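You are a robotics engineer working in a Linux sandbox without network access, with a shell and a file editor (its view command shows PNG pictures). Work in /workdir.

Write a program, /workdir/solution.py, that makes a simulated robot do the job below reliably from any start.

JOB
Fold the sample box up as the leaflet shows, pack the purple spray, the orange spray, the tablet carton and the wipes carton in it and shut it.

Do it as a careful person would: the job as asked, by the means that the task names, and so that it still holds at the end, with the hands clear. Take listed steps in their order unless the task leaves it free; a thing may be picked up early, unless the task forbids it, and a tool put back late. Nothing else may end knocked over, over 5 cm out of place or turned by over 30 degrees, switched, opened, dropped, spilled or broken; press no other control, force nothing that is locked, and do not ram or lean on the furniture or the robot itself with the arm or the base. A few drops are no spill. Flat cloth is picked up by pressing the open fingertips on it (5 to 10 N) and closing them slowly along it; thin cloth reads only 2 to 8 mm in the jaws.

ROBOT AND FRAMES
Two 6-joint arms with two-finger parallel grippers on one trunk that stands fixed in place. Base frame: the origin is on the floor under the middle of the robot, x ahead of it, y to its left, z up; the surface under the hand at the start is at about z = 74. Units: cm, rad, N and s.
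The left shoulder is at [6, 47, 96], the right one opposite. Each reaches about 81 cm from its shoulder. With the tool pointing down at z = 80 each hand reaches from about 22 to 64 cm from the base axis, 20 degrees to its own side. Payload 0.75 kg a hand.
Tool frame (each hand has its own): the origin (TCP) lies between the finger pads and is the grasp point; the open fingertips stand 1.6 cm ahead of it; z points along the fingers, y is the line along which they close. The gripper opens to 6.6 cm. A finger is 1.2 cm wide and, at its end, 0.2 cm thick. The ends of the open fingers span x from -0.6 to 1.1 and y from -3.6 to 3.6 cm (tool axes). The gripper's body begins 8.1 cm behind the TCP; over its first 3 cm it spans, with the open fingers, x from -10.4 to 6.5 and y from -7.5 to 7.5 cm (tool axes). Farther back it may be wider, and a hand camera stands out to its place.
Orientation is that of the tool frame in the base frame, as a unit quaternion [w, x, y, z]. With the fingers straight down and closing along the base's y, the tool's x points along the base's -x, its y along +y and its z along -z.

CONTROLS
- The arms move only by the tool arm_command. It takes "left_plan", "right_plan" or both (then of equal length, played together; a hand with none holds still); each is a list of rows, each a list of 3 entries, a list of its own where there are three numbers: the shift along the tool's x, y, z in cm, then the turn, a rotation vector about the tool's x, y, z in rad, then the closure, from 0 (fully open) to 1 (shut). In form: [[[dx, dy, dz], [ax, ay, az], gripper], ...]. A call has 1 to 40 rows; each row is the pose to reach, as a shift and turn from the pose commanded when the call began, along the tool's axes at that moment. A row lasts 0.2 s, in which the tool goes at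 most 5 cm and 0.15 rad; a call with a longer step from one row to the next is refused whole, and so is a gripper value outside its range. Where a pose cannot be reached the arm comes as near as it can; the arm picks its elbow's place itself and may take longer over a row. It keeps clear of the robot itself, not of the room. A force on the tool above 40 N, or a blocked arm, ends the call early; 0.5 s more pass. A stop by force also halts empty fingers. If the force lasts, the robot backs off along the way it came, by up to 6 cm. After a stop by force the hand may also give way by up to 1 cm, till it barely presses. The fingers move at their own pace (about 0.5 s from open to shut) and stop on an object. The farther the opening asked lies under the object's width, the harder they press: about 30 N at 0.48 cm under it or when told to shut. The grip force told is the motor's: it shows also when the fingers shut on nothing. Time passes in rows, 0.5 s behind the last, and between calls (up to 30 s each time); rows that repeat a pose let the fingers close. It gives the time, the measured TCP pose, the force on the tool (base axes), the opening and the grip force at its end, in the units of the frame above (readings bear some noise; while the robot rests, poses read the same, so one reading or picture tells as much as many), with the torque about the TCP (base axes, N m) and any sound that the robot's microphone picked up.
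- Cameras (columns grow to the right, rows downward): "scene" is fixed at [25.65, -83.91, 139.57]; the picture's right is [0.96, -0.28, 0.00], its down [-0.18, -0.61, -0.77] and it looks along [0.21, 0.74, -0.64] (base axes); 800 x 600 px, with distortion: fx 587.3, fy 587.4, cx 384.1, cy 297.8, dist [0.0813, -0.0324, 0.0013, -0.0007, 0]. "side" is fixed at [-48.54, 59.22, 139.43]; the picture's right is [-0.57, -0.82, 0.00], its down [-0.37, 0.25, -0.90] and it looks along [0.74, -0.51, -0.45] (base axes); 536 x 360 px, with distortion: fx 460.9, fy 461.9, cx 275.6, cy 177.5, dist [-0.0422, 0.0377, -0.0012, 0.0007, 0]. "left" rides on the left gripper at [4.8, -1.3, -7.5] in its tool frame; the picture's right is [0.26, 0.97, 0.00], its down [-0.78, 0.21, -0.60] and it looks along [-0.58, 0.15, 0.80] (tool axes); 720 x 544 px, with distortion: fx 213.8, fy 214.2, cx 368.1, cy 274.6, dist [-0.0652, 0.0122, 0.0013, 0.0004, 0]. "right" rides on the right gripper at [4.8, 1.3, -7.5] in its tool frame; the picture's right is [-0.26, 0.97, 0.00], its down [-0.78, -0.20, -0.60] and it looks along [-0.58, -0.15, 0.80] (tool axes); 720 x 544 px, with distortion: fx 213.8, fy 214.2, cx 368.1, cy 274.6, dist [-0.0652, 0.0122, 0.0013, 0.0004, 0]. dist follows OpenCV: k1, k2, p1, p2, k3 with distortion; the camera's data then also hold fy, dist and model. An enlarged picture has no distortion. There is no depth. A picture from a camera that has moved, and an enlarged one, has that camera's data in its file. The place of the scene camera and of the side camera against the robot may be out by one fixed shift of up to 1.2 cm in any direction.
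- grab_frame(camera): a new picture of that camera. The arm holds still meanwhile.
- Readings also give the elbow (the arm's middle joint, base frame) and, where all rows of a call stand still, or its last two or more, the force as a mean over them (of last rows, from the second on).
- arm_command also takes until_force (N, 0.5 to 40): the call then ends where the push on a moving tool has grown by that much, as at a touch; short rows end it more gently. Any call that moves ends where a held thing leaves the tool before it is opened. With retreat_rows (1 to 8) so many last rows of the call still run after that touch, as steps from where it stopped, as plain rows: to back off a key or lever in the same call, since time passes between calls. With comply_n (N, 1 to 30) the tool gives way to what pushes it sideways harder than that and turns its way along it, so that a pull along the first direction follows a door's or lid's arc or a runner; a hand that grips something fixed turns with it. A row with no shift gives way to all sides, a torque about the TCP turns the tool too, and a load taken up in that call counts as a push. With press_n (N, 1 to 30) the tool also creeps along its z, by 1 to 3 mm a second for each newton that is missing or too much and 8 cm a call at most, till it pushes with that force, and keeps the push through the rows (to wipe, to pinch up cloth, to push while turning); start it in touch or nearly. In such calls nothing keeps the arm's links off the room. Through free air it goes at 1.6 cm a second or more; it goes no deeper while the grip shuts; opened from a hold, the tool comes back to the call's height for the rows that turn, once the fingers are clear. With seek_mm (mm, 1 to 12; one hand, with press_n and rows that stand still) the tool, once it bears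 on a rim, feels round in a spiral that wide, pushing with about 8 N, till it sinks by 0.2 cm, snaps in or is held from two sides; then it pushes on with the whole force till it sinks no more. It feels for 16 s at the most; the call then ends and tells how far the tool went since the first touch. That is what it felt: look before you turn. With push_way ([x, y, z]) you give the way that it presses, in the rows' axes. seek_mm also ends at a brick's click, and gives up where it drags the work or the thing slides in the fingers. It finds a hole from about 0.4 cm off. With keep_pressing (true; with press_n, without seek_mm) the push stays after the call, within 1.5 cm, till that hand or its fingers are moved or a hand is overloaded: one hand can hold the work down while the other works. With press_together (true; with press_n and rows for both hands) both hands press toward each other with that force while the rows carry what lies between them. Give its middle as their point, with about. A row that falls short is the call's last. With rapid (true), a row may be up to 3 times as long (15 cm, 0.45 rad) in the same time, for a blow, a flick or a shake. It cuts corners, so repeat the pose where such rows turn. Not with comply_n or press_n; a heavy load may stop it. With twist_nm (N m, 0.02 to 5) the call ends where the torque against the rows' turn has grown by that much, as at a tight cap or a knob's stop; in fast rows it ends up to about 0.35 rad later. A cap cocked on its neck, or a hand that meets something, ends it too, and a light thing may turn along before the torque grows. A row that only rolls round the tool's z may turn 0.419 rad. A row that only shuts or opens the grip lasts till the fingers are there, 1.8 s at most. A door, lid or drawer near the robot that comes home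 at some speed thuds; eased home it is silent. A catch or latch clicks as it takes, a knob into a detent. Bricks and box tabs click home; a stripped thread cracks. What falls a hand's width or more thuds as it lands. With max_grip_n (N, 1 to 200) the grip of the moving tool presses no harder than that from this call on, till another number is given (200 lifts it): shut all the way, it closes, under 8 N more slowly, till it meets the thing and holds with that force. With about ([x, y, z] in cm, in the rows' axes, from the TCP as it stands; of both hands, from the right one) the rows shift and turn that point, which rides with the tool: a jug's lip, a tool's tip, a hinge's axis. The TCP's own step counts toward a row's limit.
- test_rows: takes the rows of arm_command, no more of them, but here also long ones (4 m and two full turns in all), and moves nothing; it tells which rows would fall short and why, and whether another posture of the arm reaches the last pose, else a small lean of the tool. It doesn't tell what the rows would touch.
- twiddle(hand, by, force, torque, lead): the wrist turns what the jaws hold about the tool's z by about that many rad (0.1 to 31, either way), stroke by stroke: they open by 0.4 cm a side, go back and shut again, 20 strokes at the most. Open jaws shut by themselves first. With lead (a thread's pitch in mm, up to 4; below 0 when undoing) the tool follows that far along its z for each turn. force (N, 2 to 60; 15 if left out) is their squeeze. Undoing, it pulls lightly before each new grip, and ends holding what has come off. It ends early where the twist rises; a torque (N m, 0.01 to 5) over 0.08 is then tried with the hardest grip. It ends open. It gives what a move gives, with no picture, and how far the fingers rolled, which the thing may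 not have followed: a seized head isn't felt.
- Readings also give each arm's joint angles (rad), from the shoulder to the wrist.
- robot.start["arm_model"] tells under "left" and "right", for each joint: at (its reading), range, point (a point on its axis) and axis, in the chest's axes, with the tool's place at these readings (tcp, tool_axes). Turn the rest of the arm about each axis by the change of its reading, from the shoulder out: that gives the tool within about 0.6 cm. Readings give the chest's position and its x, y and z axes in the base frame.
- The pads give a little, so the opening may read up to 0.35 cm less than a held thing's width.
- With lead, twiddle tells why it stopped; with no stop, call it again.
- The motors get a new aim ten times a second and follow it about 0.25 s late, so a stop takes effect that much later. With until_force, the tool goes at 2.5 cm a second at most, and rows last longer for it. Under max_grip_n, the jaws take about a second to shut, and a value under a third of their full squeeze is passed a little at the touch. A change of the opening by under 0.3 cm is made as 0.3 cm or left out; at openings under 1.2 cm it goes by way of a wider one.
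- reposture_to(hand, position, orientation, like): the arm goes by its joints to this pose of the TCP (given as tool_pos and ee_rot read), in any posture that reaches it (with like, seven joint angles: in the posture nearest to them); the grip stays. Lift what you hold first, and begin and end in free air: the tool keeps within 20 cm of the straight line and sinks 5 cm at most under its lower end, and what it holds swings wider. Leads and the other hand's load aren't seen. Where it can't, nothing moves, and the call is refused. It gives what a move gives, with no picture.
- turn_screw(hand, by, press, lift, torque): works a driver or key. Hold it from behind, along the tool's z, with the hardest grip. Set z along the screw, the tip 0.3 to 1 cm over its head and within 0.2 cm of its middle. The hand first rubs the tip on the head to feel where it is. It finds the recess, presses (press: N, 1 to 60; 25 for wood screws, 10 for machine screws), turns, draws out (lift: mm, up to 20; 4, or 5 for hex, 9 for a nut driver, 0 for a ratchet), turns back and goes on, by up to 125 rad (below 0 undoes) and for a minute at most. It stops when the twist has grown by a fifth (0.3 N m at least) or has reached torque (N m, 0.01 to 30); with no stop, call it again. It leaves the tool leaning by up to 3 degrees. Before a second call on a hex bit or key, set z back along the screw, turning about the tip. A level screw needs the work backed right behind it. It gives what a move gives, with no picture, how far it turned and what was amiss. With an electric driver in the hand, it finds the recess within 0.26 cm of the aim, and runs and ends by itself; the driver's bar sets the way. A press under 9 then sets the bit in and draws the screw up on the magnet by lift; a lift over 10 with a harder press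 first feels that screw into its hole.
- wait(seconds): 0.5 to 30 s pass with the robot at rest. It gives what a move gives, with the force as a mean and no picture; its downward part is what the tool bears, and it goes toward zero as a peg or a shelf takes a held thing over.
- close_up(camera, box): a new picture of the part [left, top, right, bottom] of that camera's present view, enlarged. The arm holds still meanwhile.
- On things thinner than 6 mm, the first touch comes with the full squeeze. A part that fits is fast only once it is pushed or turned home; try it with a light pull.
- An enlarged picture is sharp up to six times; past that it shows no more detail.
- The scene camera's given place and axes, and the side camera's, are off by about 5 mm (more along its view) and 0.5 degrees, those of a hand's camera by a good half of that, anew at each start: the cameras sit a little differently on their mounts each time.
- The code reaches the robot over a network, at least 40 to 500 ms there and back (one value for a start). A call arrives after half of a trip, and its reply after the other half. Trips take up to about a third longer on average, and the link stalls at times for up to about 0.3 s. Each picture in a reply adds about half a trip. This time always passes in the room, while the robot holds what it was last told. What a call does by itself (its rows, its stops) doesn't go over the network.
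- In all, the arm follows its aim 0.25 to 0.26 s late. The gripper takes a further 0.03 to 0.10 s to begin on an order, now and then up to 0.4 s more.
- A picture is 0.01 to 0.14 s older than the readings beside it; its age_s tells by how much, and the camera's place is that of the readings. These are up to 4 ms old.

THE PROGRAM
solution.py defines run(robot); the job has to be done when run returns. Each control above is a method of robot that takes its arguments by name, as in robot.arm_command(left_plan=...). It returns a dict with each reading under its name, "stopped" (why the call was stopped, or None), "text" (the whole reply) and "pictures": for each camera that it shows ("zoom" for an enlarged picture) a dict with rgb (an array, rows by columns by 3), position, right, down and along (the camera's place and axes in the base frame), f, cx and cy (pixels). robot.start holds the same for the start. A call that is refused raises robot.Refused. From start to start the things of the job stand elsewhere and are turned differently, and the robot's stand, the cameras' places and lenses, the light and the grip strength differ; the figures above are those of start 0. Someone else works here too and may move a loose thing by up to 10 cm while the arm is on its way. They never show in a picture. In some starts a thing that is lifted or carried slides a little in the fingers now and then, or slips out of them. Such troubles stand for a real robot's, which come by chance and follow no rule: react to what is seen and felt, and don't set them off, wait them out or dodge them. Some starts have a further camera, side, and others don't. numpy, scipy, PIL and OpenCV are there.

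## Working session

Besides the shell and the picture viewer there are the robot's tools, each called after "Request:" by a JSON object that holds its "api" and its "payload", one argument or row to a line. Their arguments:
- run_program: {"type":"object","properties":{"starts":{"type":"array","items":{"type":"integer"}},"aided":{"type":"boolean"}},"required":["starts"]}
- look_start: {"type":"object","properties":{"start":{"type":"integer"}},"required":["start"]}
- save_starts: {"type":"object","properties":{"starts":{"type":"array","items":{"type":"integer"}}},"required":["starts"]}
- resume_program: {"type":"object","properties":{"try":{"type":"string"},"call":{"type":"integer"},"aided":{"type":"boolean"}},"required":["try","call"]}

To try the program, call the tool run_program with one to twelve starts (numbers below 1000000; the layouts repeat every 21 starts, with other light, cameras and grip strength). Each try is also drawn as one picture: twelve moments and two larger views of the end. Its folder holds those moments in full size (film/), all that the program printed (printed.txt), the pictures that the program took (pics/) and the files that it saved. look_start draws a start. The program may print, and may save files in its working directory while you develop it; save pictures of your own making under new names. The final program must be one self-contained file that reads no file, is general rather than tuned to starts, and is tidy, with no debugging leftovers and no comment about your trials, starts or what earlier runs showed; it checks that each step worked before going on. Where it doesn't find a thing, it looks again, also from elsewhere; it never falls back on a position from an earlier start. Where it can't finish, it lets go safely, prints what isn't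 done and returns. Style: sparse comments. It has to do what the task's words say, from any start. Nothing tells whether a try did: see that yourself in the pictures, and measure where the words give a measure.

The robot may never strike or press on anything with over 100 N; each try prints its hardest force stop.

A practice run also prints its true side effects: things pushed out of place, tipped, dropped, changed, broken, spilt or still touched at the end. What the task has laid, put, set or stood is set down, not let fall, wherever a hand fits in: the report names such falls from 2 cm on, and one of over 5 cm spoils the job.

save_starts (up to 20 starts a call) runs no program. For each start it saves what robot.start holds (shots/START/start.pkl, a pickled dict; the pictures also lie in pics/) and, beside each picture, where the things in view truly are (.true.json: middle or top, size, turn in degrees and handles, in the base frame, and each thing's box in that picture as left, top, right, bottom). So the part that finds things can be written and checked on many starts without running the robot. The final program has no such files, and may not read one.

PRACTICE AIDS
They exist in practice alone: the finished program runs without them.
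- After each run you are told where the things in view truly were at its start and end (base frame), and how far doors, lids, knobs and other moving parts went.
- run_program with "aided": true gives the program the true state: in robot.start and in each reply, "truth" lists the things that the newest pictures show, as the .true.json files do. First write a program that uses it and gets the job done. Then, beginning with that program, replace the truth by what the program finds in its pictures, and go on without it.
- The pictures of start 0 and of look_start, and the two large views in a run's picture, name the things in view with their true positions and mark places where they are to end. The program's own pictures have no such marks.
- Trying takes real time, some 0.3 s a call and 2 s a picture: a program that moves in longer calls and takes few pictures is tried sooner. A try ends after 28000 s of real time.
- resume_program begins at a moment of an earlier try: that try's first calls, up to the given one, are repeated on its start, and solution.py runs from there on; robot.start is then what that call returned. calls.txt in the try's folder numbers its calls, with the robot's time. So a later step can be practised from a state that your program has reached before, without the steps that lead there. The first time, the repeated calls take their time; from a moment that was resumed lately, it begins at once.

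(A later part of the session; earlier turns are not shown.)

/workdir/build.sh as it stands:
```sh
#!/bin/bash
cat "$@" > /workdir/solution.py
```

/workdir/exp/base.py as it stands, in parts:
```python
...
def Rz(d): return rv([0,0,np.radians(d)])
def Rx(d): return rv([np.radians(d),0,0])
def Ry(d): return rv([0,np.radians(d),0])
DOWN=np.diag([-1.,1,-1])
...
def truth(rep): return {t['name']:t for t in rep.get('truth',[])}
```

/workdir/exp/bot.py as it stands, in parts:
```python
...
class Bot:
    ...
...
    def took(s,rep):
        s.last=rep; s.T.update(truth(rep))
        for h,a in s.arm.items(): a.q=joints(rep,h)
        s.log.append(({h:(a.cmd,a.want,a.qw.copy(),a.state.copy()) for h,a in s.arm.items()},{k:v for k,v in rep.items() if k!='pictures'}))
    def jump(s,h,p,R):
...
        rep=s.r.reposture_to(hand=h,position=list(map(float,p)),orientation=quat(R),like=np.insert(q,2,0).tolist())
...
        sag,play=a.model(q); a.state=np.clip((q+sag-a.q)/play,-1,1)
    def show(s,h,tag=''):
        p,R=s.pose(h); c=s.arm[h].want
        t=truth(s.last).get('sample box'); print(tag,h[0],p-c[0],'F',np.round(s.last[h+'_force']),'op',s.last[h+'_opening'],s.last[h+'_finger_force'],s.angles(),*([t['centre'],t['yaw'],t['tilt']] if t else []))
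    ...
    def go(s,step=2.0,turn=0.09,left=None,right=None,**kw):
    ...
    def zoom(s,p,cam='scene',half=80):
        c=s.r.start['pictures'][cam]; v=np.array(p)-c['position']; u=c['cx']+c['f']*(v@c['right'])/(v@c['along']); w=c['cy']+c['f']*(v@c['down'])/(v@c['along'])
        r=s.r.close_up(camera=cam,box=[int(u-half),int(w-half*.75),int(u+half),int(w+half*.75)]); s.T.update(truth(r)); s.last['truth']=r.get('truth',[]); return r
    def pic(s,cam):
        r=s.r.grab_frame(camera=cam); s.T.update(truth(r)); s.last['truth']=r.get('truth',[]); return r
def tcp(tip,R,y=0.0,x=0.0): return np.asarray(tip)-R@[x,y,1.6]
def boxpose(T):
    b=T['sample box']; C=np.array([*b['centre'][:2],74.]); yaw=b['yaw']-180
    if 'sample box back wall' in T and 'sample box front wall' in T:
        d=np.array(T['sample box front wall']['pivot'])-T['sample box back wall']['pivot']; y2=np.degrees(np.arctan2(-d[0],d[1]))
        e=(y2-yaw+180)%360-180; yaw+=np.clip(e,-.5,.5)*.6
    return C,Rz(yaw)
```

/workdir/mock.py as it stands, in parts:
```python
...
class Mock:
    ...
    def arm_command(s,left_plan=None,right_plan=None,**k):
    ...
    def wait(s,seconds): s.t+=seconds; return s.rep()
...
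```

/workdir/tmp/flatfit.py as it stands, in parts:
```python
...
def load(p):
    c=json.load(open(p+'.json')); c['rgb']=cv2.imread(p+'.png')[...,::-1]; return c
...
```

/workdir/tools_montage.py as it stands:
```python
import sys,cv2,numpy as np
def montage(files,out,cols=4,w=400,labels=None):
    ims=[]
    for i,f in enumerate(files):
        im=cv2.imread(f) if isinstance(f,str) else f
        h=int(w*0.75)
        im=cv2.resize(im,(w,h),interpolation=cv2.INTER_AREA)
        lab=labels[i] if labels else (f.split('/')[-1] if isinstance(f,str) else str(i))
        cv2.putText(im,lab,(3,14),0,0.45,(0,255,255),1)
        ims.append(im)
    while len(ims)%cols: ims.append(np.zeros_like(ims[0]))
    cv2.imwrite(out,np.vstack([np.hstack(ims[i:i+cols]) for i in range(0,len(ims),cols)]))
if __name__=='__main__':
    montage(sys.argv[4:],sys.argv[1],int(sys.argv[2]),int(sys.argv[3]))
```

```bash
cd /workdir && cat exp/base.py exp/kin.py exp/bot.py exp/e8.py mock.py
```

```text
import numpy as np, pickle, copy
from scipy.spatial.transform import Rotation as Rot
np.set_printoptions(precision=2, suppress=True, linewidth=200)
def unit(v):
    v=np.asarray(v,float); return v/np.linalg.norm(v)
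def quatR(q): return Rot.from_quat([q[1],q[2],q[3],q[0]]).as_matrix()
def quat(R):
    x,y,z,w=Rot.from_matrix(R).as_quat(); return [w,x,y,z]
def rv(v): return Rot.from_rotvec(v).as_matrix()
def logR(R): return Rot.from_matrix(R).as_rotvec()
def Rz(d): return rv([0,0,np.radians(d)])
def Rx(d): return rv([np.radians(d),0,0])
def Ry(d): return rv([0,np.radians(d),0])
DOWN=np.diag([-1.,1,-1])
def frame(z,y):
    z=unit(z); y=np.asarray(y,float); y=unit(y-z*(y@z)); return np.column_stack([np.cross(y,z),y,z])
def truth(rep): return {t['name']:t for t in rep.get('truth',[])}
def Ry_(a): c,s=np.cos(a),np.sin(a); return np.array([[c,0,s],[0,1,0],[-s,0,c]])
def Rz_(a): c,s=np.cos(a),np.sin(a); return np.array([[c,-s,0],[s,c,0],[0,0,1]])
class Kin:
    UP,OFF,FORE,HAND=np.hypot(30,6),np.arctan2(6,30),30.0,20.0
    def __init__(s,hand):
        s.side=1 if hand=='left' else -1
        s.base=np.array([6,47.*s.side,96]); s.sg=np.array([-s.side,1,1,-s.side,1,-s.side])
        s.lo=np.array([-3.054,-1.815,.035,-3.054,-1.832,-3.054]); s.hi=np.array([3.054,1.221,3.106,3.054,2.199,3.054])
    def chain(s,q):
        a=q*s.sg; R1=Rz_(a[0]); el=s.base+R1@Ry_(a[1]+s.OFF)@[0,0,s.UP]; R3=R1@Ry_(a[1]+a[2]); w=el+R3@[0,0,s.FORE]
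        R4=R3@Rz_(a[3]); R5=R4@Ry_(a[4]); R=R5@Rz_(a[5]); p=w+R[:,2]*s.HAND
        ax=np.array([R1[:,2],R1[:,1],R1[:,1],R3[:,2],R4[:,1],R[:,2]])*s.sg[:,None]
        return p,R,ax,np.array([s.base,s.base,el,w,w,w])
    def fk(s,q): return s.chain(q)[:2]
    def jac(s,q):
        p,R,ax,pt=s.chain(q); return np.vstack([np.cross(ax,p-pt).T,ax.T])
    def ik(s,p,R,near=None):
        w=p-R[:,2]*s.HAND-s.base; d=np.linalg.norm(w)
        c=(d*d-s.UP**2-s.FORE**2)/(2*s.UP*s.FORE)
        if abs(c)>1: return None
        bend=np.arccos(c); a0=np.arctan2(w[1],w[0])
        up=np.arctan2(np.hypot(w[0],w[1]),w[2])-np.arctan2(s.FORE*np.sin(bend),s.UP+s.FORE*c)
        a1=up-s.OFF; a2=bend+s.OFF
        M=(Rz_(a0)@Ry_(a1+a2)).T@R
        a4=np.arccos(np.clip(M[2,2],-1,1)); a3=np.arctan2(M[1,2],M[0,2]); a5=np.arctan2(M[2,1],-M[2,0])
        q=np.array([a0,a1,a2,a3,a4,a5])*s.sg
        if near is not None:
            q2=np.array([a0,a1,a2,a3-np.pi*np.sign(a3),-a4,a5-np.pi*np.sign(a5)])*s.sg
            if np.abs(q2-near).sum()<np.abs(q-near).sum(): q=q2
        return q
def joints(rep,h): return np.delete(np.array(rep[h+'_joint angles']),2)
CAL={'left':[-0.05,0.49,0.16,0.06,-1.98,0.02,-0.47,0.07,0.56,-0.36,0.15,0],'right':[0.91,-0.19,-0.02,-2.82,-1.13,-1.08,-0.27,0.09,0.14,0.11,0.48,0.04]}
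class Arm:
    def __init__(s,hand,rep):
        s.h=hand; s.k=Kin(hand); s.q=joints(rep,hand); s.grip=0.; s.F=np.zeros(3); s.state=np.zeros(6); s.bias=np.zeros(6)
        s.cal=np.array(CAL[hand],float); s.cmd=None; s.want=s.fk(s.q); s.qw=s.q.copy()
    def fk(s,q):
        p,R=s.k.fk(q+np.radians(s.cal[:6])); Rb=rv(np.radians(s.cal[9:12])); return s.k.base+Rb@(p-s.k.base)+s.cal[6:9],Rb@R
    def ik(s,p,R,near=None):
        Rb=rv(np.radians(s.cal[9:12])); q=s.k.ik(s.k.base+Rb.T@(p-s.cal[6:9]-s.k.base),Rb.T@R,near)
        return None if q is None else q-np.radians(s.cal[:6])
    def model(s,q):
        p,R,ax,pt=s.k.chain(q); hand=ax@np.cross(R[:,2],[0,0,-1])
        up,fore=np.sin(q[1]+Kin.OFF),np.sin(q[1]+q[2])
        sag=np.array([0,21*up+12.5*fore,5.5*fore,8*hand[3],5*hand[4],0])/1000
        return sag,np.array([2.5,18,8.3,3.3,4.8,3.8])/1000
    def aims(s,poses):
        out=[]
        for p,R,g,F in poses:
            q=s.ik(p,R,s.qw)
            if q is None or (q<s.k.lo).any() or (q>s.k.hi).any(): raise RuntimeError(f'{s.h} cannot reach {p} {q}')
            J=s.k.jac(q); q=q+(J[:3].T@F/100+J[3:].T@np.cross(R[:,2]*.016,F))/np.array([300,200,420,90,140,20])
            mv=np.abs(q-s.qw)>0.001
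            s.state[mv]=np.sign(q-s.qw)[mv]; s.qw[mv]=q[mv]
            sag,play=s.model(q)
            out.append((*s.k.fk(s.qw-sag-s.bias+play*s.state),g))
        return out
class Bot:
    def __init__(s,robot):
        s.r=robot; s.last=robot.start; s.log=[]; s.arm={h:Arm(h,s.last) for h in('left','right')}; s.T=truth(s.last)
    def pose(s,h): return s.arm[h].fk(s.arm[h].q)
    def took(s,rep):
        s.last=rep; s.T.update(truth(rep))
        for h,a in s.arm.items(): a.q=joints(rep,h)
        s.log.append(({h:(a.cmd,a.want,a.qw.copy(),a.state.copy()) for h,a in s.arm.items()},{k:v for k,v in rep.items() if k!='pictures'}))
    def jump(s,h,p,R):
        a=s.arm[h]; q=a.ik(np.array(p,float),R); p,R=a.k.fk(q)
        rep=s.r.reposture_to(hand=h,position=list(map(float,p)),orientation=quat(R),like=np.insert(q,2,0).tolist())
        a.cmd=(np.array(p,float),R); s.took(rep); a.qw=a.q.copy(); a.want=a.fk(a.q)
        sag,play=a.model(q); a.state=np.clip((q+sag-a.q)/play,-1,1)
    def show(s,h,tag=''):
        p,R=s.pose(h); c=s.arm[h].want
        t=truth(s.last).get('sample box'); print(tag,h[0],p-c[0],'F',np.round(s.last[h+'_force']),'op',s.last[h+'_opening'],s.last[h+'_finger_force'],s.angles(),*([t['centre'],t['yaw'],t['tilt']] if t else []))
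    def angles(s,names=None):
        return ' '.join(f"{''.join(w[0] for w in n.split()[2:])}={t['now']:.0f}" for n,t in sorted(truth(s.last).items()) if 'now' in t and abs(t['now'])>.5)
    def rows(s,h,way,step,turn):
        a=s.arm[h]; p,R=a.want; g=a.grip; out=[]
        for w in way:
            p1=p if w[0] is None else np.array(w[0],float); R1=R if w[1] is None else w[1]; g1=g if len(w)<3 or w[2] is None else w[2]
            F=a.F; F1=F if len(w)<4 else np.array(w[3],float)
            v=logR(R.T@R1); n=max(1,int(np.ceil(max(np.linalg.norm(p1-p)/step,np.linalg.norm(v)/turn,np.linalg.norm(F1-F)/6))))
            for i in range(1,n+1): out.append((p+(p1-p)*i/n,R@rv(v*i/n),g1,F+(F1-F)*i/n))
            p,R,g,a.F=p1,R1,g1,F1
        a.want=(p,R); a.grip=g
        return a.aims(out)
    def go(s,step=2.0,turn=0.09,left=None,right=None,**kw):
        P={h:s.rows(h,w,step,turn) for h,w in(('left',left),('right',right)) if w}
        n=max(map(len,P.values()))
        for h in P: P[h]+=[P[h][-1]]*(n-len(P[h]))
        for i in range(0,n,40):
            a={}
            for h in P:
                p0,R0=s.arm[h].cmd
                a[h+'_plan']=[[(R0.T@(p-p0)).tolist(),logR(R0.T@R).tolist(),float(g)] for p,R,g in P[h][i:i+40]]
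                s.arm[h].cmd=P[h][i:i+40][-1][:2]
            s.took(s.r.arm_command(**a,**kw))
            extra=[l for l in s.last['text'].split('\n') if not l.startswith(('left','right','chest','time'))]
            if extra: print('  >>',extra)
            if s.last['stopped']: print('STOP',s.last['stopped']); break
        return s.last
    def zoom(s,p,cam='scene',half=80):
        c=s.r.start['pictures'][cam]; v=np.array(p)-c['position']; u=c['cx']+c['f']*(v@c['right'])/(v@c['along']); w=c['cy']+c['f']*(v@c['down'])/(v@c['along'])
        r=s.r.close_up(camera=cam,box=[int(u-half),int(w-half*.75),int(u+half),int(w+half*.75)]); s.T.update(truth(r)); s.last['truth']=r.get('truth',[]); return r
    def pic(s,cam):
        r=s.r.grab_frame(camera=cam); s.T.update(truth(r)); s.last['truth']=r.get('truth',[]); return r
def tcp(tip,R,y=0.0,x=0.0): return np.asarray(tip)-R@[x,y,1.6]
def boxpose(T):
    b=T['sample box']; C=np.array([*b['centre'][:2],74.]); yaw=b['yaw']-180
    if 'sample box back wall' in T and 'sample box front wall' in T:
        d=np.array(T['sample box front wall']['pivot'])-T['sample box back wall']['pivot']; y2=np.degrees(np.arctan2(-d[0],d[1]))
        e=(y2-yaw+180)%360-180; yaw+=np.clip(e,-.5,.5)*.6
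    return C,Rz(yaw)
def run(robot):
    b=Bot(robot); C,B=boxpose(b.T)
    W=lambda *v: C+B@np.array(v)
    b.jump('left',[30,30,100],DOWN)
    Rf=lambda a:B@Ry(-a)@Rx(0)@Rz(90)@DOWN; R=Rf(0); sg=np.sign(R[:,1]@B@[1,0,0])
    b.jump('right',tcp(W(10,-8,15),R),R); Y=-3; xi=8.5
    b.go(right=[(tcp(W(xi,Y,2),R,-3.3*sg),R,0)]); b.show('right')
    R=Rf(-2.1)
    b.go(step=.5,right=[(tcp(W(xi,Y,.3),R,-3.3*sg),R,0),(None,None,0,[0,0,-12])]); b.pic('right'); b.show('right')
    b.go(right=[(None,None,1)],max_grip_n=10); b.go(right=[(None,None,1)]*5); b.pic('right'); b.show('right','shut')
    op=b.last['right_opening']; d=op-4.77; C,B=boxpose(b.T); tip=b.arm['right'].want[0]+R@[0,-op/2*sg,1.6]
    for a in (2,6,10,15,20,30,40):
        R=Rf(a); op=b.last['right_opening']
        b.go(turn=.03,right=[(tcp(tip,R,-op/2*sg),R,1)]); b.pic('right'); b.show('right',a)
    b.zoom(W(12,Y,3))
    b.go(right=[(None,None,0)]); b.pic('right'); b.show('right','open')
    b.go(right=[(b.arm['right'].want[0]-R[:,2]*8,None,0,[0,0,0])]); b.pic('right'); b.show('right','rel')
    b.took(robot.wait(seconds=10)); b.pic('right'); b.show('right','wait')
"""kinematics-only stand-in to catch crashes and reach errors: python3 mock.py START [start.pkl]"""
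import sys,json,runpy,os,pickle
exec(open('/workdir/exp/base.py').read()); exec(open('/workdir/exp/kin.py').read())
class Mock:
    class Refused(Exception): pass
    def __init__(s,n):
        s.start=pickle.load(open(f'/workdir/shots/{n}/start.pkl','rb')); T={}
        for c in ['scene','left','right','side']:
            for t in json.load(open(f'/workdir/shots/{n}/pics/000_{c}.true.json'))['things']: T[t['name']]=t
        s.start['truth']=s.T=list(T.values()); s.t=0; s.K={h:Kin(h) for h in('left','right')}; s.calls=0
        s.cmd={h:(np.array(s.start[h+'_tool_pos']),DOWN) for h in s.K}; s.q={h:joints(s.start,h) for h in s.K}; s.g={h:0 for h in s.K}
    def rep(s):
        s.calls+=1; r={'stopped':None,'text':'time','time_s':round(s.t,1),'truth':s.T,'pictures':{}}
        for h in s.K:
            q=s.q[h].copy(); q[1]+=0.018; p,R=s.K[h].fk(q)
            r.update({h+'_tool_pos':p.tolist(),h+'_ee_rot':quat(R),h+'_joint angles':np.insert(q,2,0).tolist(),h+'_force':[0,0,0],h+'_ft_torque':[0,0,0],h+'_opening':6.6*(1-s.g[h]),h+'_finger_force':0})
        return r
    def arm_command(s,left_plan=None,right_plan=None,**k):
        for h,P in(('left',left_plan),('right',right_plan)):
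            if not P: continue
            assert 1<=len(P)<=40; p0,R0=s.cmd[h]; pp,RR=p0,R0
            for d,a,g in P:
                p,R=p0+R0@d,R0@rv(a); assert 0<=g<=1
                if np.linalg.norm(p-pp)>5 or np.linalg.norm(logR(RR.T@R))>.15: raise s.Refused(f'step {np.linalg.norm(p-pp)} {np.linalg.norm(logR(RR.T@R))}')
                q=s.K[h].ik(p,R,s.q[h]); assert q is not None,(h,p); s.q[h]=q; pp,RR=p,R; s.g[h]=g
            s.cmd[h]=(p,R); n=len(P)
        s.t+=n*.2+1; return s.rep()
    def reposture_to(s,hand,position,orientation,like=None):
        s.cmd[hand]=(np.array(position),quatR(orientation)); s.q[hand]=s.K[hand].ik(*s.cmd[hand]); assert s.q[hand] is not None; s.t+=2; return s.rep()
    def wait(s,seconds): s.t+=seconds; return s.rep()
    def grab_frame(s,camera): return {'pictures':{camera:s.start['pictures'][camera]},'truth':s.T}
    def close_up(s,camera,box): return {'pictures':{'zoom':s.start['pictures'][camera]},'truth':s.T}
if __name__=='__main__':
    m=Mock(int(sys.argv[1])); os.makedirs('/tmp/mk',exist_ok=True); os.chdir('/tmp/mk')
    runpy.run_path('/workdir/solution.py')['run'](m); print('mock ok',m.t,m.calls)
```

View /workdir/start0/pics/000_scene.png

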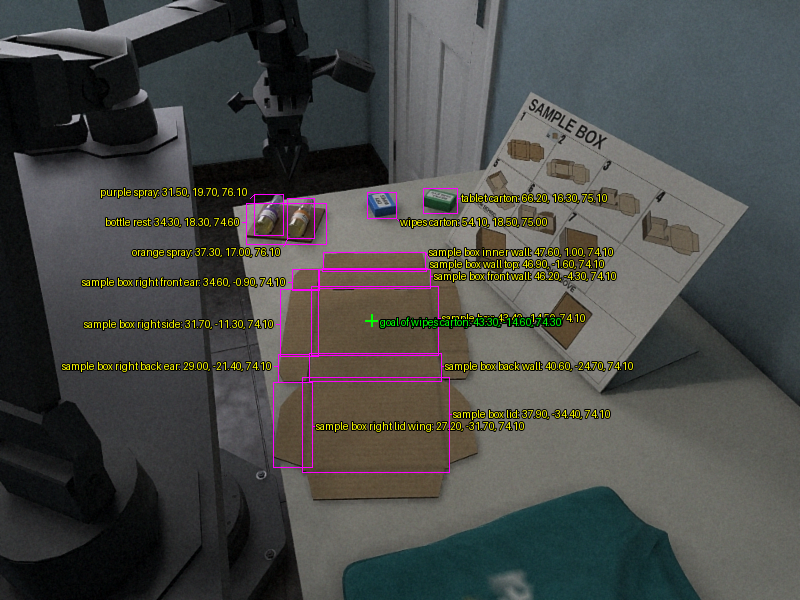

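```bash
cd /workdir && ls runs/013_start9 runs/013_start9/* runs/002_start0/pics; cat runs/013_start9/printed.txt; python3 -c "
import json
for t in json.load(open('shots/9/pics/000_scene.true.json'))['things']: print(t)
"; nproc; free -g; python3 -c "import mujoco" ; pip list 2>/dev/null
```

```text
runs/013_start9/calls.txt
runs/013_start9/film.png
runs/013_start9/printed.txt
runs/013_start9/solution.py

runs/002_start0/pics:
000_left.json
000_left.png
000_right.json
000_right.png
000_scene.json
000_scene.png
000_side.json
000_side.png
001_zoom.json
001_zoom.png
002_zoom.json
002_zoom.png
003_zoom.json
003_zoom.png
004_zoom.json
004_zoom.png
005_zoom.json
005_zoom.png
006_zoom.json
006_zoom.png
007_zoom.json
007_zoom.png

runs/013_start9:
calls.txt
film
film.png
pics
printed.txt
solution.py

runs/013_start9/film:
00_0s.png
01_5s.png
02_5s.png
03_13s.png
04_19s.png
05_19s.png
06_26s.png
07_26s.png
08_32s.png
09_44s.png
10_44s.png
11_45s.png

runs/013_start9/pics:
000_left.json
000_left.png
000_right.json
000_right.png
000_scene.json
000_scene.png
000_side.json
000_side.png
006_right.json
006_right.png
010_right.json
010_right.png
012_right.json
012_right.png
014_right.json
014_right.png
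017_right.json
017_right.png
019_right.json
019_right.png
021_right.json
021_right.png
023_right.json
023_right.png
026_right.json
026_right.png
027_zoom.json
027_zoom.png
030_right.json
030_right.png
032_right.json
032_right.png
035_right.json
035_right.png
 r [0.14 0.07 0.4 ] F [-20. -16.   3.] op 6.59 0.0  [38.3, -8.9, 74.1] 176.0 0
 r [-0.1  -0.02 -0.05] F [ 4.  2. 16.] op 6.59 0.0  [38.3, -8.9, 74.1] 176.0 0
shut r [-0.31 -0.03 -0.07] F [ 1.  2. 19.] op 5.99 9.1  [38.4, -8.9, 74.1] 176.0 0
2 r [-0.3  -0.03 -0.03] F [17. 12.  9.] op 5.99 8.6 ls=5 [38.4, -8.9, 74.1] 176.0 0
6 r [-0.3  -0.02 -0.07] F [13. 12. 10.] op 5.96 8.1 ls=10 [38.4, -8.9, 74.1] 176.0 0
10 r [-0.4   0.07 -0.1 ] F [ 9. 10.  6.] op 4.14 0.5  [39.1, -8.8, 74.1] 176.0 0
15 r [ 0.04 -0.05 -0.2 ] F [17. 15.  3.] op 1.89 0.1  [39.3, -8.8, 74.1] 176.0 0
20 r [ 0.24 -0.31 -0.25] F [18. 13.  3.] op 0.0 0.1  [39.2, -9.0, 74.1] 176.0 0
30 r [ 0.48 -0.4   0.04] F [16. 12.  4.] op 0.0 0.1  [38.7, -9.0, 74.1] 176.0 0
40 r [ 0.36 -0.38  0.03] F [ 7.  2. 16.] op 0.0 0.1  [38.6, -9.0, 74.1] 176.0 0
open r [ 1.84 -0.41  2.21] F [ 8. -5. 29.] op 6.14 0.0  [37.9, -8.9, 74.1] 176.0 0
rel r [ 0.02 -0.09 -0.24] F [ 9. 12. -8.] op 6.55 0.1  [34.3, -8.8, 74.1] 176.0 0
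wait r [-0.12 -0.2  -0.14] F [ 5.  6. -8.] op 6.55 0.0  [34.3, -8.8, 74.1] 176.0 0
{'name': 'sample box', 'centre': [38.3, -8.9, 74.1], 'size': [19.3, 16.3, 0.3], 'yaw': 176.0, 'tilt': 0, 'foot_top_z': [74.0, 74.3], 'box': [345, 288, 468, 373]}
{'name': 'purple spray', 'centre': [27.6, 26.2, 76.1], 'size': [3.1, 3.1, 11.6], 'yaw': -92.0, 'tilt': 90, 'foot_top_z': [74.6, 77.7], 'box': [293, 188, 349, 205]}
{'name': 'sample box inside', 'top': [38.3, -9.1, 74.3], 'size': [16.6, 12.6], 'yaw': 176.0}
{'name': 'orange spray', 'centre': [27.4, 19.8, 76.1], 'size': [3.1, 3.1, 11.6], 'yaw': -92.0, 'tilt': 90, 'foot_top_z': [74.6, 77.7], 'box': [294, 208, 352, 227]}
{'name': 'tablet carton', 'centre': [50.3, 14.1, 75.1], 'size': [6.0, 4.0, 2.2], 'yaw': 4.0, 'tilt': 0, 'foot_top_z': [74.0, 76.2], 'box': [424, 213, 459, 239]}
{'name': 'wipes carton', 'centre': [51.7, 25.2, 75.0], 'size': [6.0, 4.5, 2.0], 'yaw': 37.0, 'tilt': 0, 'foot_top_z': [74.0, 76.0], 'box': [417, 175, 452, 205]}
{'name': 'bottle rest', 'centre': [27.4, 23.0, 74.6], 'size': [13.0, 12.0, 1.2], 'yaw': -92.0, 'tilt': 0, 'foot_top_z': [74.0, 75.1], 'box': [292, 191, 355, 239]}
{'name': 'sample box right side', 'centre': [26.3, -8.1, 74.1], 'moves': 'turns', 'axis': [0.07, 1.0, 0.0], 'pivot': [28.7, -8.3, 74.1], 'now': 0.0, 'shut_open': [90.0, 0.0], 'box': [320, 298, 352, 375]}
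{'name': 'sample box right front ear', 'centre': [27.0, 2.6, 74.1], 'handles': [[27.6, 4.8, 74.1]], 'moves': 'turns', 'axis': [1.0, -0.07, 0.0], 'pivot': [26.7, -0.3, 74.1], 'now': -0.0, 'shut_open': [90.0, 0.0], 'box': [320, 274, 344, 300]}
{'name': 'sample box inner wall', 'centre': [39.4, 7.0, 74.1], 'handles': [[39.5, 8.6, 74.1]], 'moves': 'turns', 'axis': [1.0, -0.07, 0.0], 'pivot': [39.2, 4.7, 74.1], 'now': 0.0, 'shut_open': [90.0, 0.0], 'box': [345, 248, 443, 274]}
{'name': 'sample box right back ear', 'centre': [25.6, -18.6, 74.1], 'handles': [[25.9, -20.7, 74.1]], 'moves': 'turns', 'axis': [-1.0, 0.07, 0.0], 'pivot': [25.7, -15.9, 74.1], 'now': 0.0, 'shut_open': [90.0, 0.0], 'box': [324, 372, 352, 404]}
{'name': 'sample box front wall', 'centre': [39.0, 1.6, 74.1], 'moves': 'turns', 'axis': [1.0, -0.07, 0.0], 'pivot': [38.8, -0.8, 74.1], 'now': -0.0, 'shut_open': [90.0, 0.0], 'box': [344, 269, 450, 296]}
{'name': 'sample box wall top', 'centre': [39.2, 4.4, 74.1], 'moves': 'turns', 'axis': [1.0, -0.07, 0.0], 'pivot': [39.2, 4.0, 74.1], 'now': -0.0, 'shut_open': [90.0, 0.0], 'box': [345, 266, 444, 277]}
{'name': 'sample box back wall', 'centre': [37.6, -19.5, 74.1], 'moves': 'turns', 'axis': [-1.0, 0.07, 0.0], 'pivot': [37.8, -17.1, 74.1], 'now': -0.0, 'shut_open': [90.0, 0.0], 'box': [352, 363, 473, 400]}
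{'name': 'sample box left side', 'centre': [50.3, -9.7, 74.1], 'moves': 'turns', 'axis': [-0.07, -1.0, 0.0], 'pivot': [47.9, -9.6, 74.1], 'now': 0.0, 'shut_open': [90.0, 0.0], 'box': [450, 287, 495, 361]}
{'name': 'sample box right lid wing', 'centre': [25.9, -29.1, 74.1], 'handles': [[24.5, -30.1, 74.1]], 'moves': 'turns', 'axis': [0.07, 1.0, 0.0], 'pivot': [27.7, -28.9, 74.1], 'now': 0.0, 'shut_open': [90.0, 0.0], 'box': [333, 402, 364, 490]}
2
               total        used        free      shared  buff/cache   available
Mem:               3           0           3           0           0           3
Swap:              0           0           0
```

```bash
cd /workdir && python3 tools_montage.py tmp/m.png 3 640 runs/002_start0/pics/00[1-6]_zoom.png; cat runs/002_start0/solution.py | head -30
```

```text
from PIL import Image
def run(robot):
    s=robot.start
    print({k:v for k,v in s.items() if k!='pictures'})
    for i,b in enumerate([[440,80,760,400],[480,100,620,205],[580,150,740,270],[450,170,600,280],[520,210,680,330],[520,270,640,360],[260,240,490,510]]):
        r=robot.close_up(camera='scene',box=b)
        print(r['text'])
        print({k:(v.shape if k=='rgb' else v) for k,v in r['pictures']['zoom'].items()})
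    print(dir(robot))
```

View /workdir/tmp/m.png

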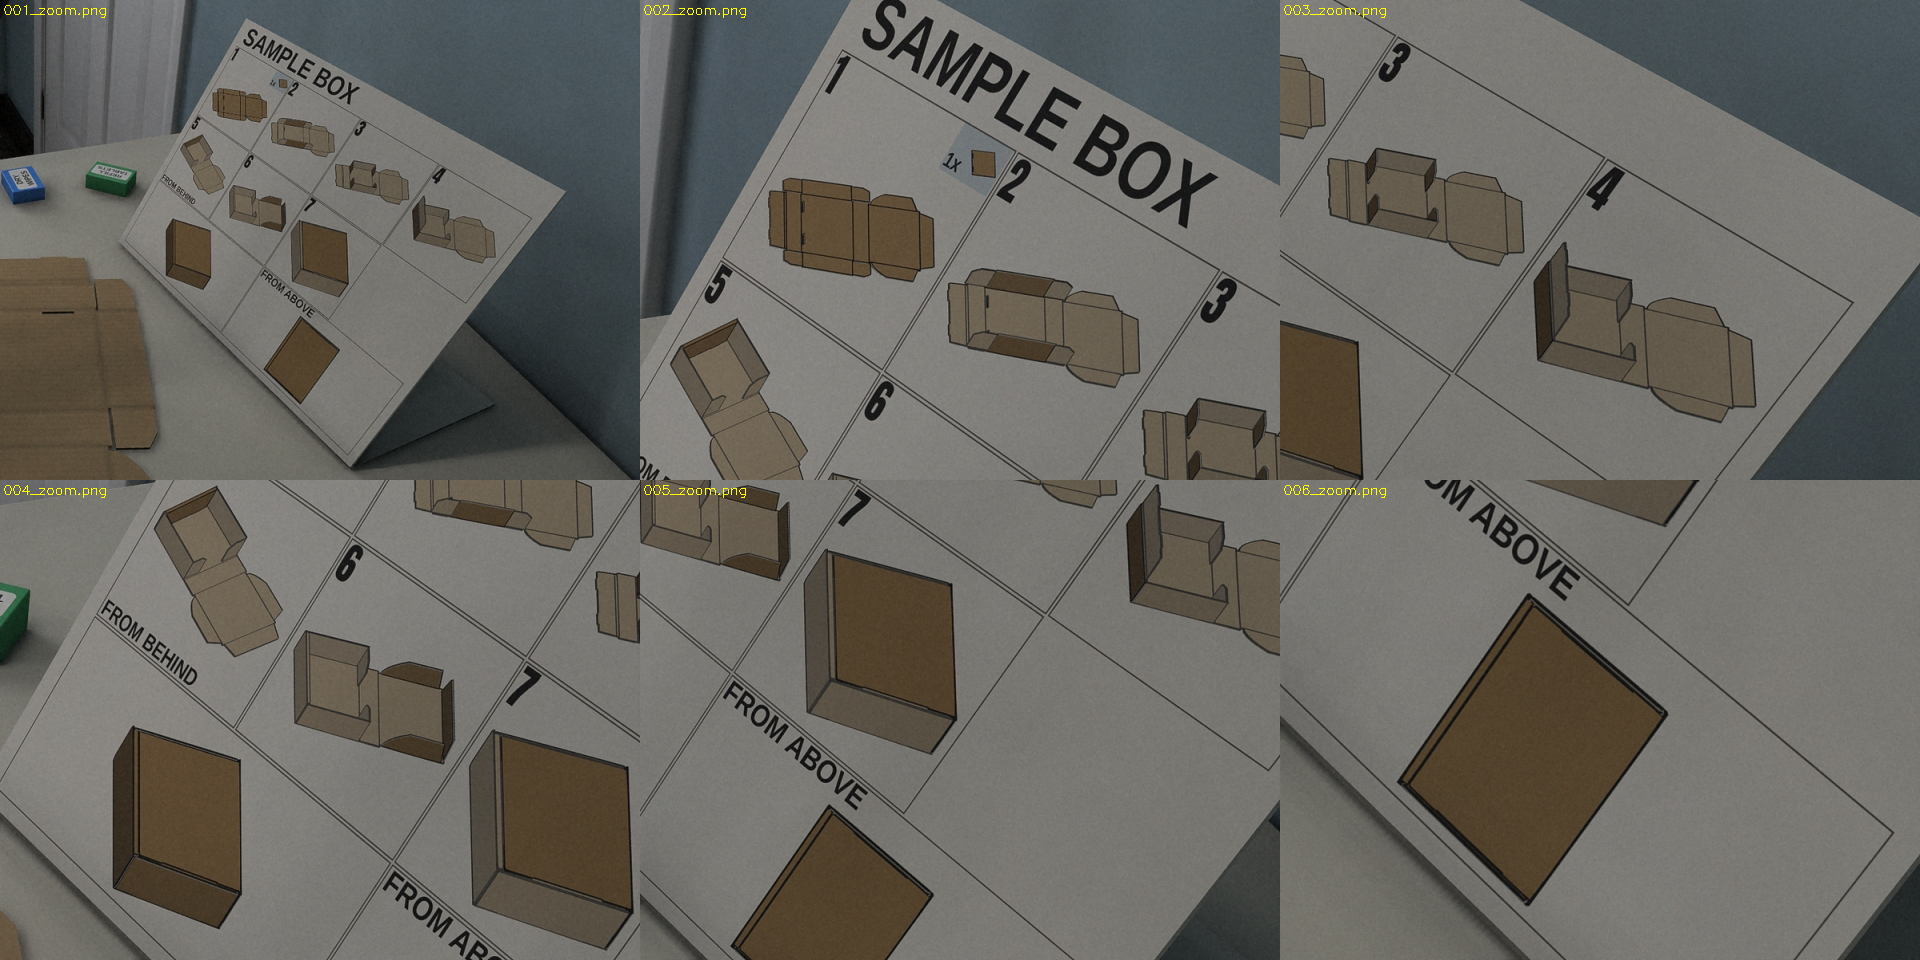

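```bash
cd /workdir && cat > exp/e9.py <<'EOF'
def ang(b,n):
    t=truth(b.last).get('sample box '+n); return None if t is None else t['now']
def run(robot):
    b=Bot(robot); C,B=boxpose(b.T)
    b.jump('left',[30,30,100],DOWN)
    R=B@Rz(90)@DOWN
    b.jump('right',tcp(C+B@[10,-8,15],R),R)
    for tilt,grip,xi in ((-3.2,4,8.2),(-4.2,4,8.2),(-3.2,8,8.2),(-3.2,20,8.2)):
        b.pic('right'); C,B=boxpose(b.T); W=lambda *v: C+B@np.array(v)
        Rf=lambda a:B@Ry(-a)@Rz(90)@DOWN; R=Rf(tilt); sg=np.sign(R[:,1]@B@[1,0,0]); Y=-3
        b.go(right=[(tcp(W(xi,Y,2),R,-3.3*sg),R,0)])
        b.go(step=.5,right=[(tcp(W(xi,Y,.3),R,-3.3*sg),R,0),(None,None,0,[0,0,-12])])
        b.go(right=[(None,None,1)]*6,max_grip_n=grip)
        op=b.last['right_opening']; p,Rn=b.pose('right')
        print('--',tilt,grip,'op',op,b.last['right_finger_force'],'tips',B.T@(p+Rn@[0,-op/2*sg,1.6]-C),B.T@(p+Rn@[0,op/2*sg,1.6]-C))
        tip=b.arm['right'].want[0]+R@[0,-op/2*sg,1.6]; out=[]
        for a in (3,9,15,22,30,38):
            R=Rf(a); op=b.last['right_opening']
            b.go(turn=.04,right=[(tcp(tip,R,-op/2*sg),R,1)]); a1=ang(b,'left side')
            out.append((a,a1,b.last['right_opening'],b.last['right_finger_force']))
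            if b.last['right_opening']<op-.8: break
        b.pic('right'); print(out,ang(b,'left side'))
        if len(out)==6: b.zoom(W(12,Y,3))
        g=1-b.last['right_opening']/6.6
        b.go(right=[(None,None,max(0,g-.1),[0,0,0]),(b.arm['right'].want[0]-R[:,2]*6,None,max(0,g-.1))])
        b.go(right=[(None,Rf(0),0)]); b.pic('right'); b.show('right','rel')
        if len(out)==6: break
EOF
./build.sh exp/base.py exp/kin.py exp/bot.py exp/e9.py && python3 mock.py 9 | tail -3
```

```text
[(3, 0.0, 0.0, 0), (9, 0.0, 0.0, 0), (15, 0.0, 0.0, 0), (22, 0.0, 0.0, 0), (30, 0.0, 0.0, 0), (38, 0.0, 0.0, 0)] 0.0
rel r [ 0.21  0.1  -0.03] F [0 0 0] op 6.6 0  [38.3, -8.9, 74.1] 176.0 0
mock ok 25.8 13
```

Request:
{"api": "run_program", "payload": {
  "starts": [9],
  "aided": true
}}

```text
start 9: the program ran to its end; ended at 67 s after 42 calls; force stops 0; side effects: none; picture: runs/014_start9/film.png
truly, at the start (base frame, cm): sample box middle [38.3, -8.9, 74.1], turned 176.0 degrees; purple spray middle [27.6, 26.2, 76.1], turned -92.0 degrees; sample box inside top [38.3, -9.1, 74.3], turned 176.0 degrees; orange spray middle [27.4, 19.8, 76.1], turned -92.0 degrees; tablet carton middle [50.3, 14.1, 75.1], turned 4.0 degrees; wipes carton middle [51.7, 25.2, 75.0], turned 37.0 degrees; bottle rest middle [27.4, 23.0, 74.6], turned -92.0 degrees; sample box right side middle [26.3, -8.1, 74.1], turned to 0.0 degrees (shut 90.0, open 0.0); sample box right front ear middle [27.0, 2.6, 74.1], turned to -0.0 degrees (shut 90.0, open 0.0); sample box inner wall middle [39.4, 7.0, 74.1], turned to 0.0 degrees (shut 90.0, open 0.0); sample box right back ear middle [25.6, -18.6, 74.1], turned to 0.0 degrees (shut 90.0, open 0.0); sample box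 front wall middle [39.0, 1.6, 74.1], turned to -0.0 degrees (shut 90.0, open 0.0); sample box wall top middle [39.2, 4.4, 74.1], turned to -0.0 degrees (shut 90.0, open 0.0); sample box back wall middle [37.6, -19.5, 74.1], turned to -0.0 degrees (shut 90.0, open 0.0); sample box left side middle [50.3, -9.7, 74.1], turned to 0.0 degrees (shut 90.0, open 0.0); sample box right lid wing middle [25.9, -29.1, 74.1], turned to 0.0 degrees (shut 90.0, open 0.0)
truly, at the end (base frame, cm): sample box middle [38.4, -8.7, 74.2], turned 174.0 degrees; purple spray middle [27.6, 26.2, 76.1], turned -92.0 degrees; sample box inside top [38.4, -8.9, 74.3], turned 174.0 degrees; orange spray middle [27.4, 19.8, 76.1], turned -92.0 degrees; tablet carton middle [50.3, 14.1, 75.1], turned 4.0 degrees; wipes carton middle [51.7, 25.2, 75.0], turned 37.0 degrees; sample box left side middle [50.4, -9.9, 74.2], turned to -0.0 degrees (shut 90.0, open 0.0); sample box left back ear middle [49.3, -20.4, 74.2], turned to 0.1 degrees (shut 90.0, open 0.0); sample box left front ear middle [51.4, 0.8, 74.2], turned to 0.4 degrees (shut 90.0, open 0.0); sample box back wall middle [37.3, -19.3, 74.2], turned to -0.0 degrees (shut 90.0, open 0.0); sample box front wall middle [39.4, 1.8, 74.2], turned to 0.0 degrees (shut 90.0, open 0.0); sample box left lid wing middle [47.3, -30.7, 74.2], turned to 0.0 degrees (shut 90.0, open 0.0); sample box wall top middle [39.7, 4.5, 74.2], turned to -0.0 degrees (shut 90.0, open 0.0); sample box lid middle [36.3, -29.3, 74.2], turned to 0.0 degrees (shut 90.0, open 0.0); sample box inner wall middle [40.0, 7.2, 74.2], turned to -0.0 degrees (shut 90.0, open 0.0); box leaflet middle [75.3, -8.4, 87.3], turned -89.0 degrees
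truly, parts that move: sample box right side turns from 90 (shut) to 0 (open) degrees: 0 at the start, 0 to 0 on the way, 0 at the end; sample box right front ear turns from 90 (shut) to 0 (open) degrees: -0 at the start, -0 to -0 on the way, -0 at the end; sample box inner wall turns from 90 (shut) to 0 (open) degrees: 0 at the start, 0 to 0 on the way, -0 at the end; sample box right back ear turns from 90 (shut) to 0 (open) degrees: 0 at the start, 0 to 0 on the way, 0 at the end; sample box front wall turns from 90 (shut) to 0 (open) degrees: -0 at the start, -0 to 0.1 on the way, 0 at the end; sample box wall top turns from 90 (shut) to 0 (open) degrees: -0 at the start, -0 to -0 on the way, -0 at the end; sample box back wall turns from 90 (shut) to 0 (open) degrees: -0 at the start, -0 to -0 on the way, -0 at the end; sample box left side turns from 90 (shut) to 0 (open) degrees: 0 at the start, 0 to 14.5 on the way, -0 at the end
-- -3.2 4 op 5.99 3.7 tips [ 8.55 -2.98  0.28] [14.53 -2.93 -0.01]
[(3, 6.4, 5.96, 3.7), (9, 0.3, 4.25, 0.1)] 0.3
rel r [ 0.14 -0.01  0.2 ] F [-21. -16.   0.] op 6.59 0.1  [38.6, -8.9, 74.2] 176.0 0
-- -4.2 4 op 5.07 3.5 tips [ 9.42 -3.13  0.27] [14.49 -3.13 -0.03]
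[(3, 7.3, 5.03, 3.0), (9, 0.0, 3.7, 0.1)] 0.0
rel r [0.06 0.05 0.28] F [-21. -16.   1.] op 6.59 0.0  [38.6, -8.9, 74.2] 176.0 0
-- -3.2 8 op 5.92 9.1 tips [ 8.64 -3.13  0.26] [14.55 -3.08 -0.05]
[(3, 7.7, 5.88, 7.9), (9, 14.5, 5.85, 6.6), (15, 0.1, 4.03, 0.1)] 0.1
rel r [0.03 0.08 0.35] F [-20. -14.   2.] op 6.59 0.0  [39.0, -8.9, 74.2] 175.0 0
-- -3.2 20 op 4.11 18.0 tips [ 9.72 -3.15  0.28] [13.83 -3.13  0.07]
[(3, -0.0, 2.11, 0.7)] -0.0
rel r [ 0.06 -0.02  0.4 ] F [-22. -16.   1.] op 6.59 0.1  [38.4, -8.7, 74.2] 174.0 0
```

```bash
cd /workdir && cat > exp/e10.py <<'EOF'
def ang(b,n):
    t=truth(b.last).get('sample box '+n); return None if t is None else t['now']
def run(robot):
    b=Bot(robot); C,B=boxpose(b.T)
    b.jump('left',[30,30,100],DOWN)
    R=B@DOWN
    b.jump('right',tcp(C+B@[10,-10,15],R),R); N='left back ear'
    b.pic('right'); C,B=boxpose(b.T); W=lambda *v: C+B@np.array(v)
    Rf=lambda a:B@Rx(-a)@DOWN; R=Rf(-3.2); sg=-1; X=12.2; yi=-7.0
    b.go(right=[(tcp(W(X,yi,2),R,-3.3*sg),R,0)])
    b.go(step=.5,right=[(tcp(W(X,yi,.3),R,-3.3*sg),R,0),(None,None,0,[0,0,-12])]); b.pic('right')
    b.go(right=[(None,None,1)]*6,max_grip_n=8)
    op=b.last['right_opening']; p,Rn=b.pose('right')
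    print('op',op,b.last['right_finger_force'],'tips',B.T@(p+Rn@[0,-op/2*sg,1.6]-C),B.T@(p+Rn@[0,op/2*sg,1.6]-C))
    tip=b.arm['right'].want[0]+R@[0,-op/2*sg,1.6]; out=[]
    for a in (3,9,15,22,30,38,45):
        R=Rf(a); op=b.last['right_opening']
        b.go(turn=.04,right=[(tcp(tip,R,-op/2*sg),R,1)]); a1=ang(b,N)
        print(a,a1,ang(b,'left side'),b.last['right_opening'],b.last['right_finger_force'])
        if b.last['right_opening']<op-.8: break
    b.pic('right'); b.zoom(W(12,-10,3))
    g=1-b.last['right_opening']/6.6
    b.go(right=[(None,None,max(0,g-.1),[0,0,0]),(b.arm['right'].want[0]-R[:,2]*6,None,max(0,g-.1))])
    b.go(right=[(None,Rf(0),0)]); b.pic('right'); b.show('right','rel')
    b.took(robot.wait(seconds=10)); b.show('right','wait')
EOF
./build.sh exp/base.py exp/kin.py exp/bot.py exp/e10.py && python3 mock.py 9 | tail -1
```

```text
30 None 0.0 0.0 0Traceback (most recent call last):
  File "/workdir/mock.py", line 35, in <module>
    runpy.run_path('/workdir/solution.py')['run'](m); print('mock ok',m.t,m.calls)
    ~~~~~~~~~~~~~~~~~~~~~~~~~~~~~~~~~~~~~~~~~~~~~^^^
  File "/workdir/solution.py", line 147, in run
    b.go(turn=.04,right=[(tcp(tip,R,-op/2*sg),R,1)]); a1=ang(b,N)
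    ~~~~^^^^^^^^^^^^^^^^^^^^^^^^^^^^^^^^^^^^^^^^^^^^
  File "/workdir/solution.py", line 104, in go
    P={h:s.rows(h,w,step,turn) for h,w in(('left',left),('right',right)) if w}
         ~~~~~~^^^^^^^^^^^^^^^
  File "/workdir/solution.py", line 102, in rows
    return a.aims(out)
           ~~~~~~^^^^^
  File "/workdir/solution.py", line 68, in aims
    if q is None or (q<s.k.lo).any() or (q>s.k.hi).any(): raise RuntimeError(f'{s.h} cannot reach {p} {q}')
                                                          ^^^^^^^^^^^^^^^^^^^^^^^^^^^^^^^^^^^^^^^^^^^^^^^^^
RuntimeError: right cannot reach [ 49.87 -19.07  75.44] [ 0.7   1.26  0.56 -0.37  1.76  0.82]
```

Request:
{"api": "run_program", "payload": {
  "starts": [9],
  "aided": true
}}

```text
start 9: the program crashed; ended at 20 s after 12 calls; force stops 0; side effects: sample box left side is still touched; sample box left back ear is still touched; picture: runs/015_start9/film.png
truly, at the start (base frame, cm): sample box middle [38.3, -8.9, 74.1], turned 176.0 degrees; purple spray middle [27.6, 26.2, 76.1], turned -92.0 degrees; sample box inside top [38.3, -9.1, 74.3], turned 176.0 degrees; orange spray middle [27.4, 19.8, 76.1], turned -92.0 degrees; tablet carton middle [50.3, 14.1, 75.1], turned 4.0 degrees; wipes carton middle [51.7, 25.2, 75.0], turned 37.0 degrees; bottle rest middle [27.4, 23.0, 74.6], turned -92.0 degrees; sample box right side middle [26.3, -8.1, 74.1], turned to 0.0 degrees (shut 90.0, open 0.0); sample box right front ear middle [27.0, 2.6, 74.1], turned to -0.0 degrees (shut 90.0, open 0.0); sample box inner wall middle [39.4, 7.0, 74.1], turned to 0.0 degrees (shut 90.0, open 0.0); sample box right back ear middle [25.6, -18.6, 74.1], turned to 0.0 degrees (shut 90.0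, open 0.0); sample box front wall middle [39.0, 1.6, 74.1], turned to -0.0 degrees (shut 90.0, open 0.0); sample box wall top middle [39.2, 4.4, 74.1], turned to -0.0 degrees (shut 90.0, open 0.0); sample box back wall middle [37.6, -19.5, 74.1], turned to -0.0 degrees (shut 90.0, open 0.0); sample box left side middle [50.3, -9.7, 74.1], turned to 0.0 degrees (shut 90.0, open 0.0); sample box right lid wing middle [25.9, -29.1, 74.1], turned to 0.0 degrees (shut 90.0, open 0.0)
truly, at the end (base frame, cm): sample box middle [38.3, -8.9, 74.2], turned 176.0 degrees; purple spray middle [27.6, 26.2, 76.1], turned -92.0 degrees; sample box inside top [38.3, -9.0, 74.3], turned 176.0 degrees; orange spray middle [27.4, 19.8, 76.1], turned -92.0 degrees; tablet carton middle [50.3, 14.1, 75.1], turned 4.0 degrees; wipes carton middle [51.7, 25.2, 75.0], turned 37.0 degrees; sample box left back ear middle [49.6, -19.7, 75.6], turned to 33.2 degrees (shut 90.0, open 0.0); sample box left side middle [50.3, -9.7, 74.1], turned to -0.0 degrees (shut 90.0, open 0.0); sample box left lid wing middle [47.9, -30.5, 74.2], turned to -0.0 degrees (shut 90.0, open 0.0); sample box back wall middle [37.6, -19.4, 74.2], turned to 0.1 degrees (shut 90.0, open 0.0); sample box lid middle [36.9, -29.4, 74.2], turned to -0.1 degrees (shut 90.0, open 0.0); sample box left front ear middle [51.1, 1.0, 74.2], turned to 0.0 degrees (shut 90.0, open 0.0); sample box front wall middle [39.0, 1.7, 74.2], turned to -0.0 degrees (shut 90.0, open 0.0); sample box lid flap middle [36.3, -39.0, 74.2], turned to 0.0 degrees (shut 90.0, open 0.0); sample box right back ear middle [25.6, -18.5, 74.2], turned to 0.0 degrees (shut 90.0, open 0.0); bottle rest middle [27.4, 23.0, 74.6], turned -92.0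 degrees
truly, parts that move: sample box right side turns from 90 (shut) to 0 (open) degrees: 0 at the start, 0 to 0 on the way, 0 at the end; sample box right front ear turns from 90 (shut) to 0 (open) degrees: -0 at the start, -0 to -0 on the way, -0 at the end; sample box inner wall turns from 90 (shut) to 0 (open) degrees: 0 at the start, 0 to 0 on the way, 0 at the end; sample box right back ear turns from 90 (shut) to 0 (open) degrees: 0 at the start, 0 to 0 on the way, 0 at the end; sample box front wall turns from 90 (shut) to 0 (open) degrees: -0 at the start, -0 to -0 on the way, -0 at the end; sample box wall top turns from 90 (shut) to 0 (open) degrees: -0 at the start, -0 to -0 on the way, -0 at the end; sample box back wall turns from 90 (shut) to 0 (open) degrees: -0 at the start, -0 to 0.1 on the way, 0.1 at the end; sample box left side turns from 90 (shut) to 0 (open) degrees: 0 at the start, 0 to 0 on the way, -0 at the end
op 5.37 8.0 tips [12.48 -7.96  0.3 ] [ 12.51 -13.32   0.03]
3 5.9 -0.0 5.33 7.0
9 12.0 -0.0 5.33 6.7
15 17.9 -0.0 5.33 6.5
22 25.0 -0.0 5.29 6.4
30 33.1 -0.0 5.29 5.3
Traceback (most recent call last):
  File "solution.py", line 147, in run
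    b.go(turn=.04,right=[(tcp(tip,R,-op/2*sg),R,1)]); a1=ang(b,N)
    ~~~~^^^^^^^^^^^^^^^^^^^^^^^^^^^^^^^^^^^^^^^^^^^^
  File "solution.py", line 104, in go
    P={h:s.rows(h,w,step,turn) for h,w in(('left',left),('right',right)) if w}
         ~~~~~~^^^^^^^^^^^^^^^
  File "solution.py", line 102, in rows
    return a.aims(out)
           ~~~~~~^^^^^
  File "solution.py", line 68, in aims
    if q is None or (q<s.k.lo).any() or (q>s.k.hi).any(): raise RuntimeError(f'{s.h} cannot reach {p} {q}')
                                                          ^^^^^^^^^^^^^^^^^^^^^^^^^^^^^^^^^^^^^^^^^^^^^^^^^
RuntimeError: right cannot reach [ 49.9  -18.58  77.06] [ 0.7   1.26  0.51 -0.37  1.82  0.8 ]
```

```bash
cd /workdir && cat runs/015_start9/calls.txt | cut -c1-150; cat > exp/e11.py <<'EOF'
def ang(b,n):
    t=truth(b.last).get('sample box '+n); return None if t is None else t['now']
def run(robot):
    b=Bot(robot); N='left back ear'; print(ang(b,N))
    b.took(robot.arm_command(right_plan=[[[0,0,-.7*i],[0,0,0],.05] for i in range(1,9)])); print(ang(b,N))
    b.took(robot.wait(seconds=3));  print(ang(b,N))
    b.took(robot.wait(seconds=20));  print(ang(b,N))
    b.pic('right'); print(ang(b,N))
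EOF
./build.sh exp/base.py exp/kin.py exp/bot.py exp/e11.py && python3 mock.py 9 | tail -1
```

```text
1 1.1 s reposture_to
2 2.5 s reposture_to
3 2.6 s grab_frame
4 4.6 s arm_command
5 6.4 s arm_command
6 6.5 s grab_frame
7 13.2 s arm_command
8 14.4 s arm_command
9 15.6 s arm_command
10 17.0 s arm_command
11 18.4 s arm_command
12 20.0 s arm_command
mock ok 25.6 3
```

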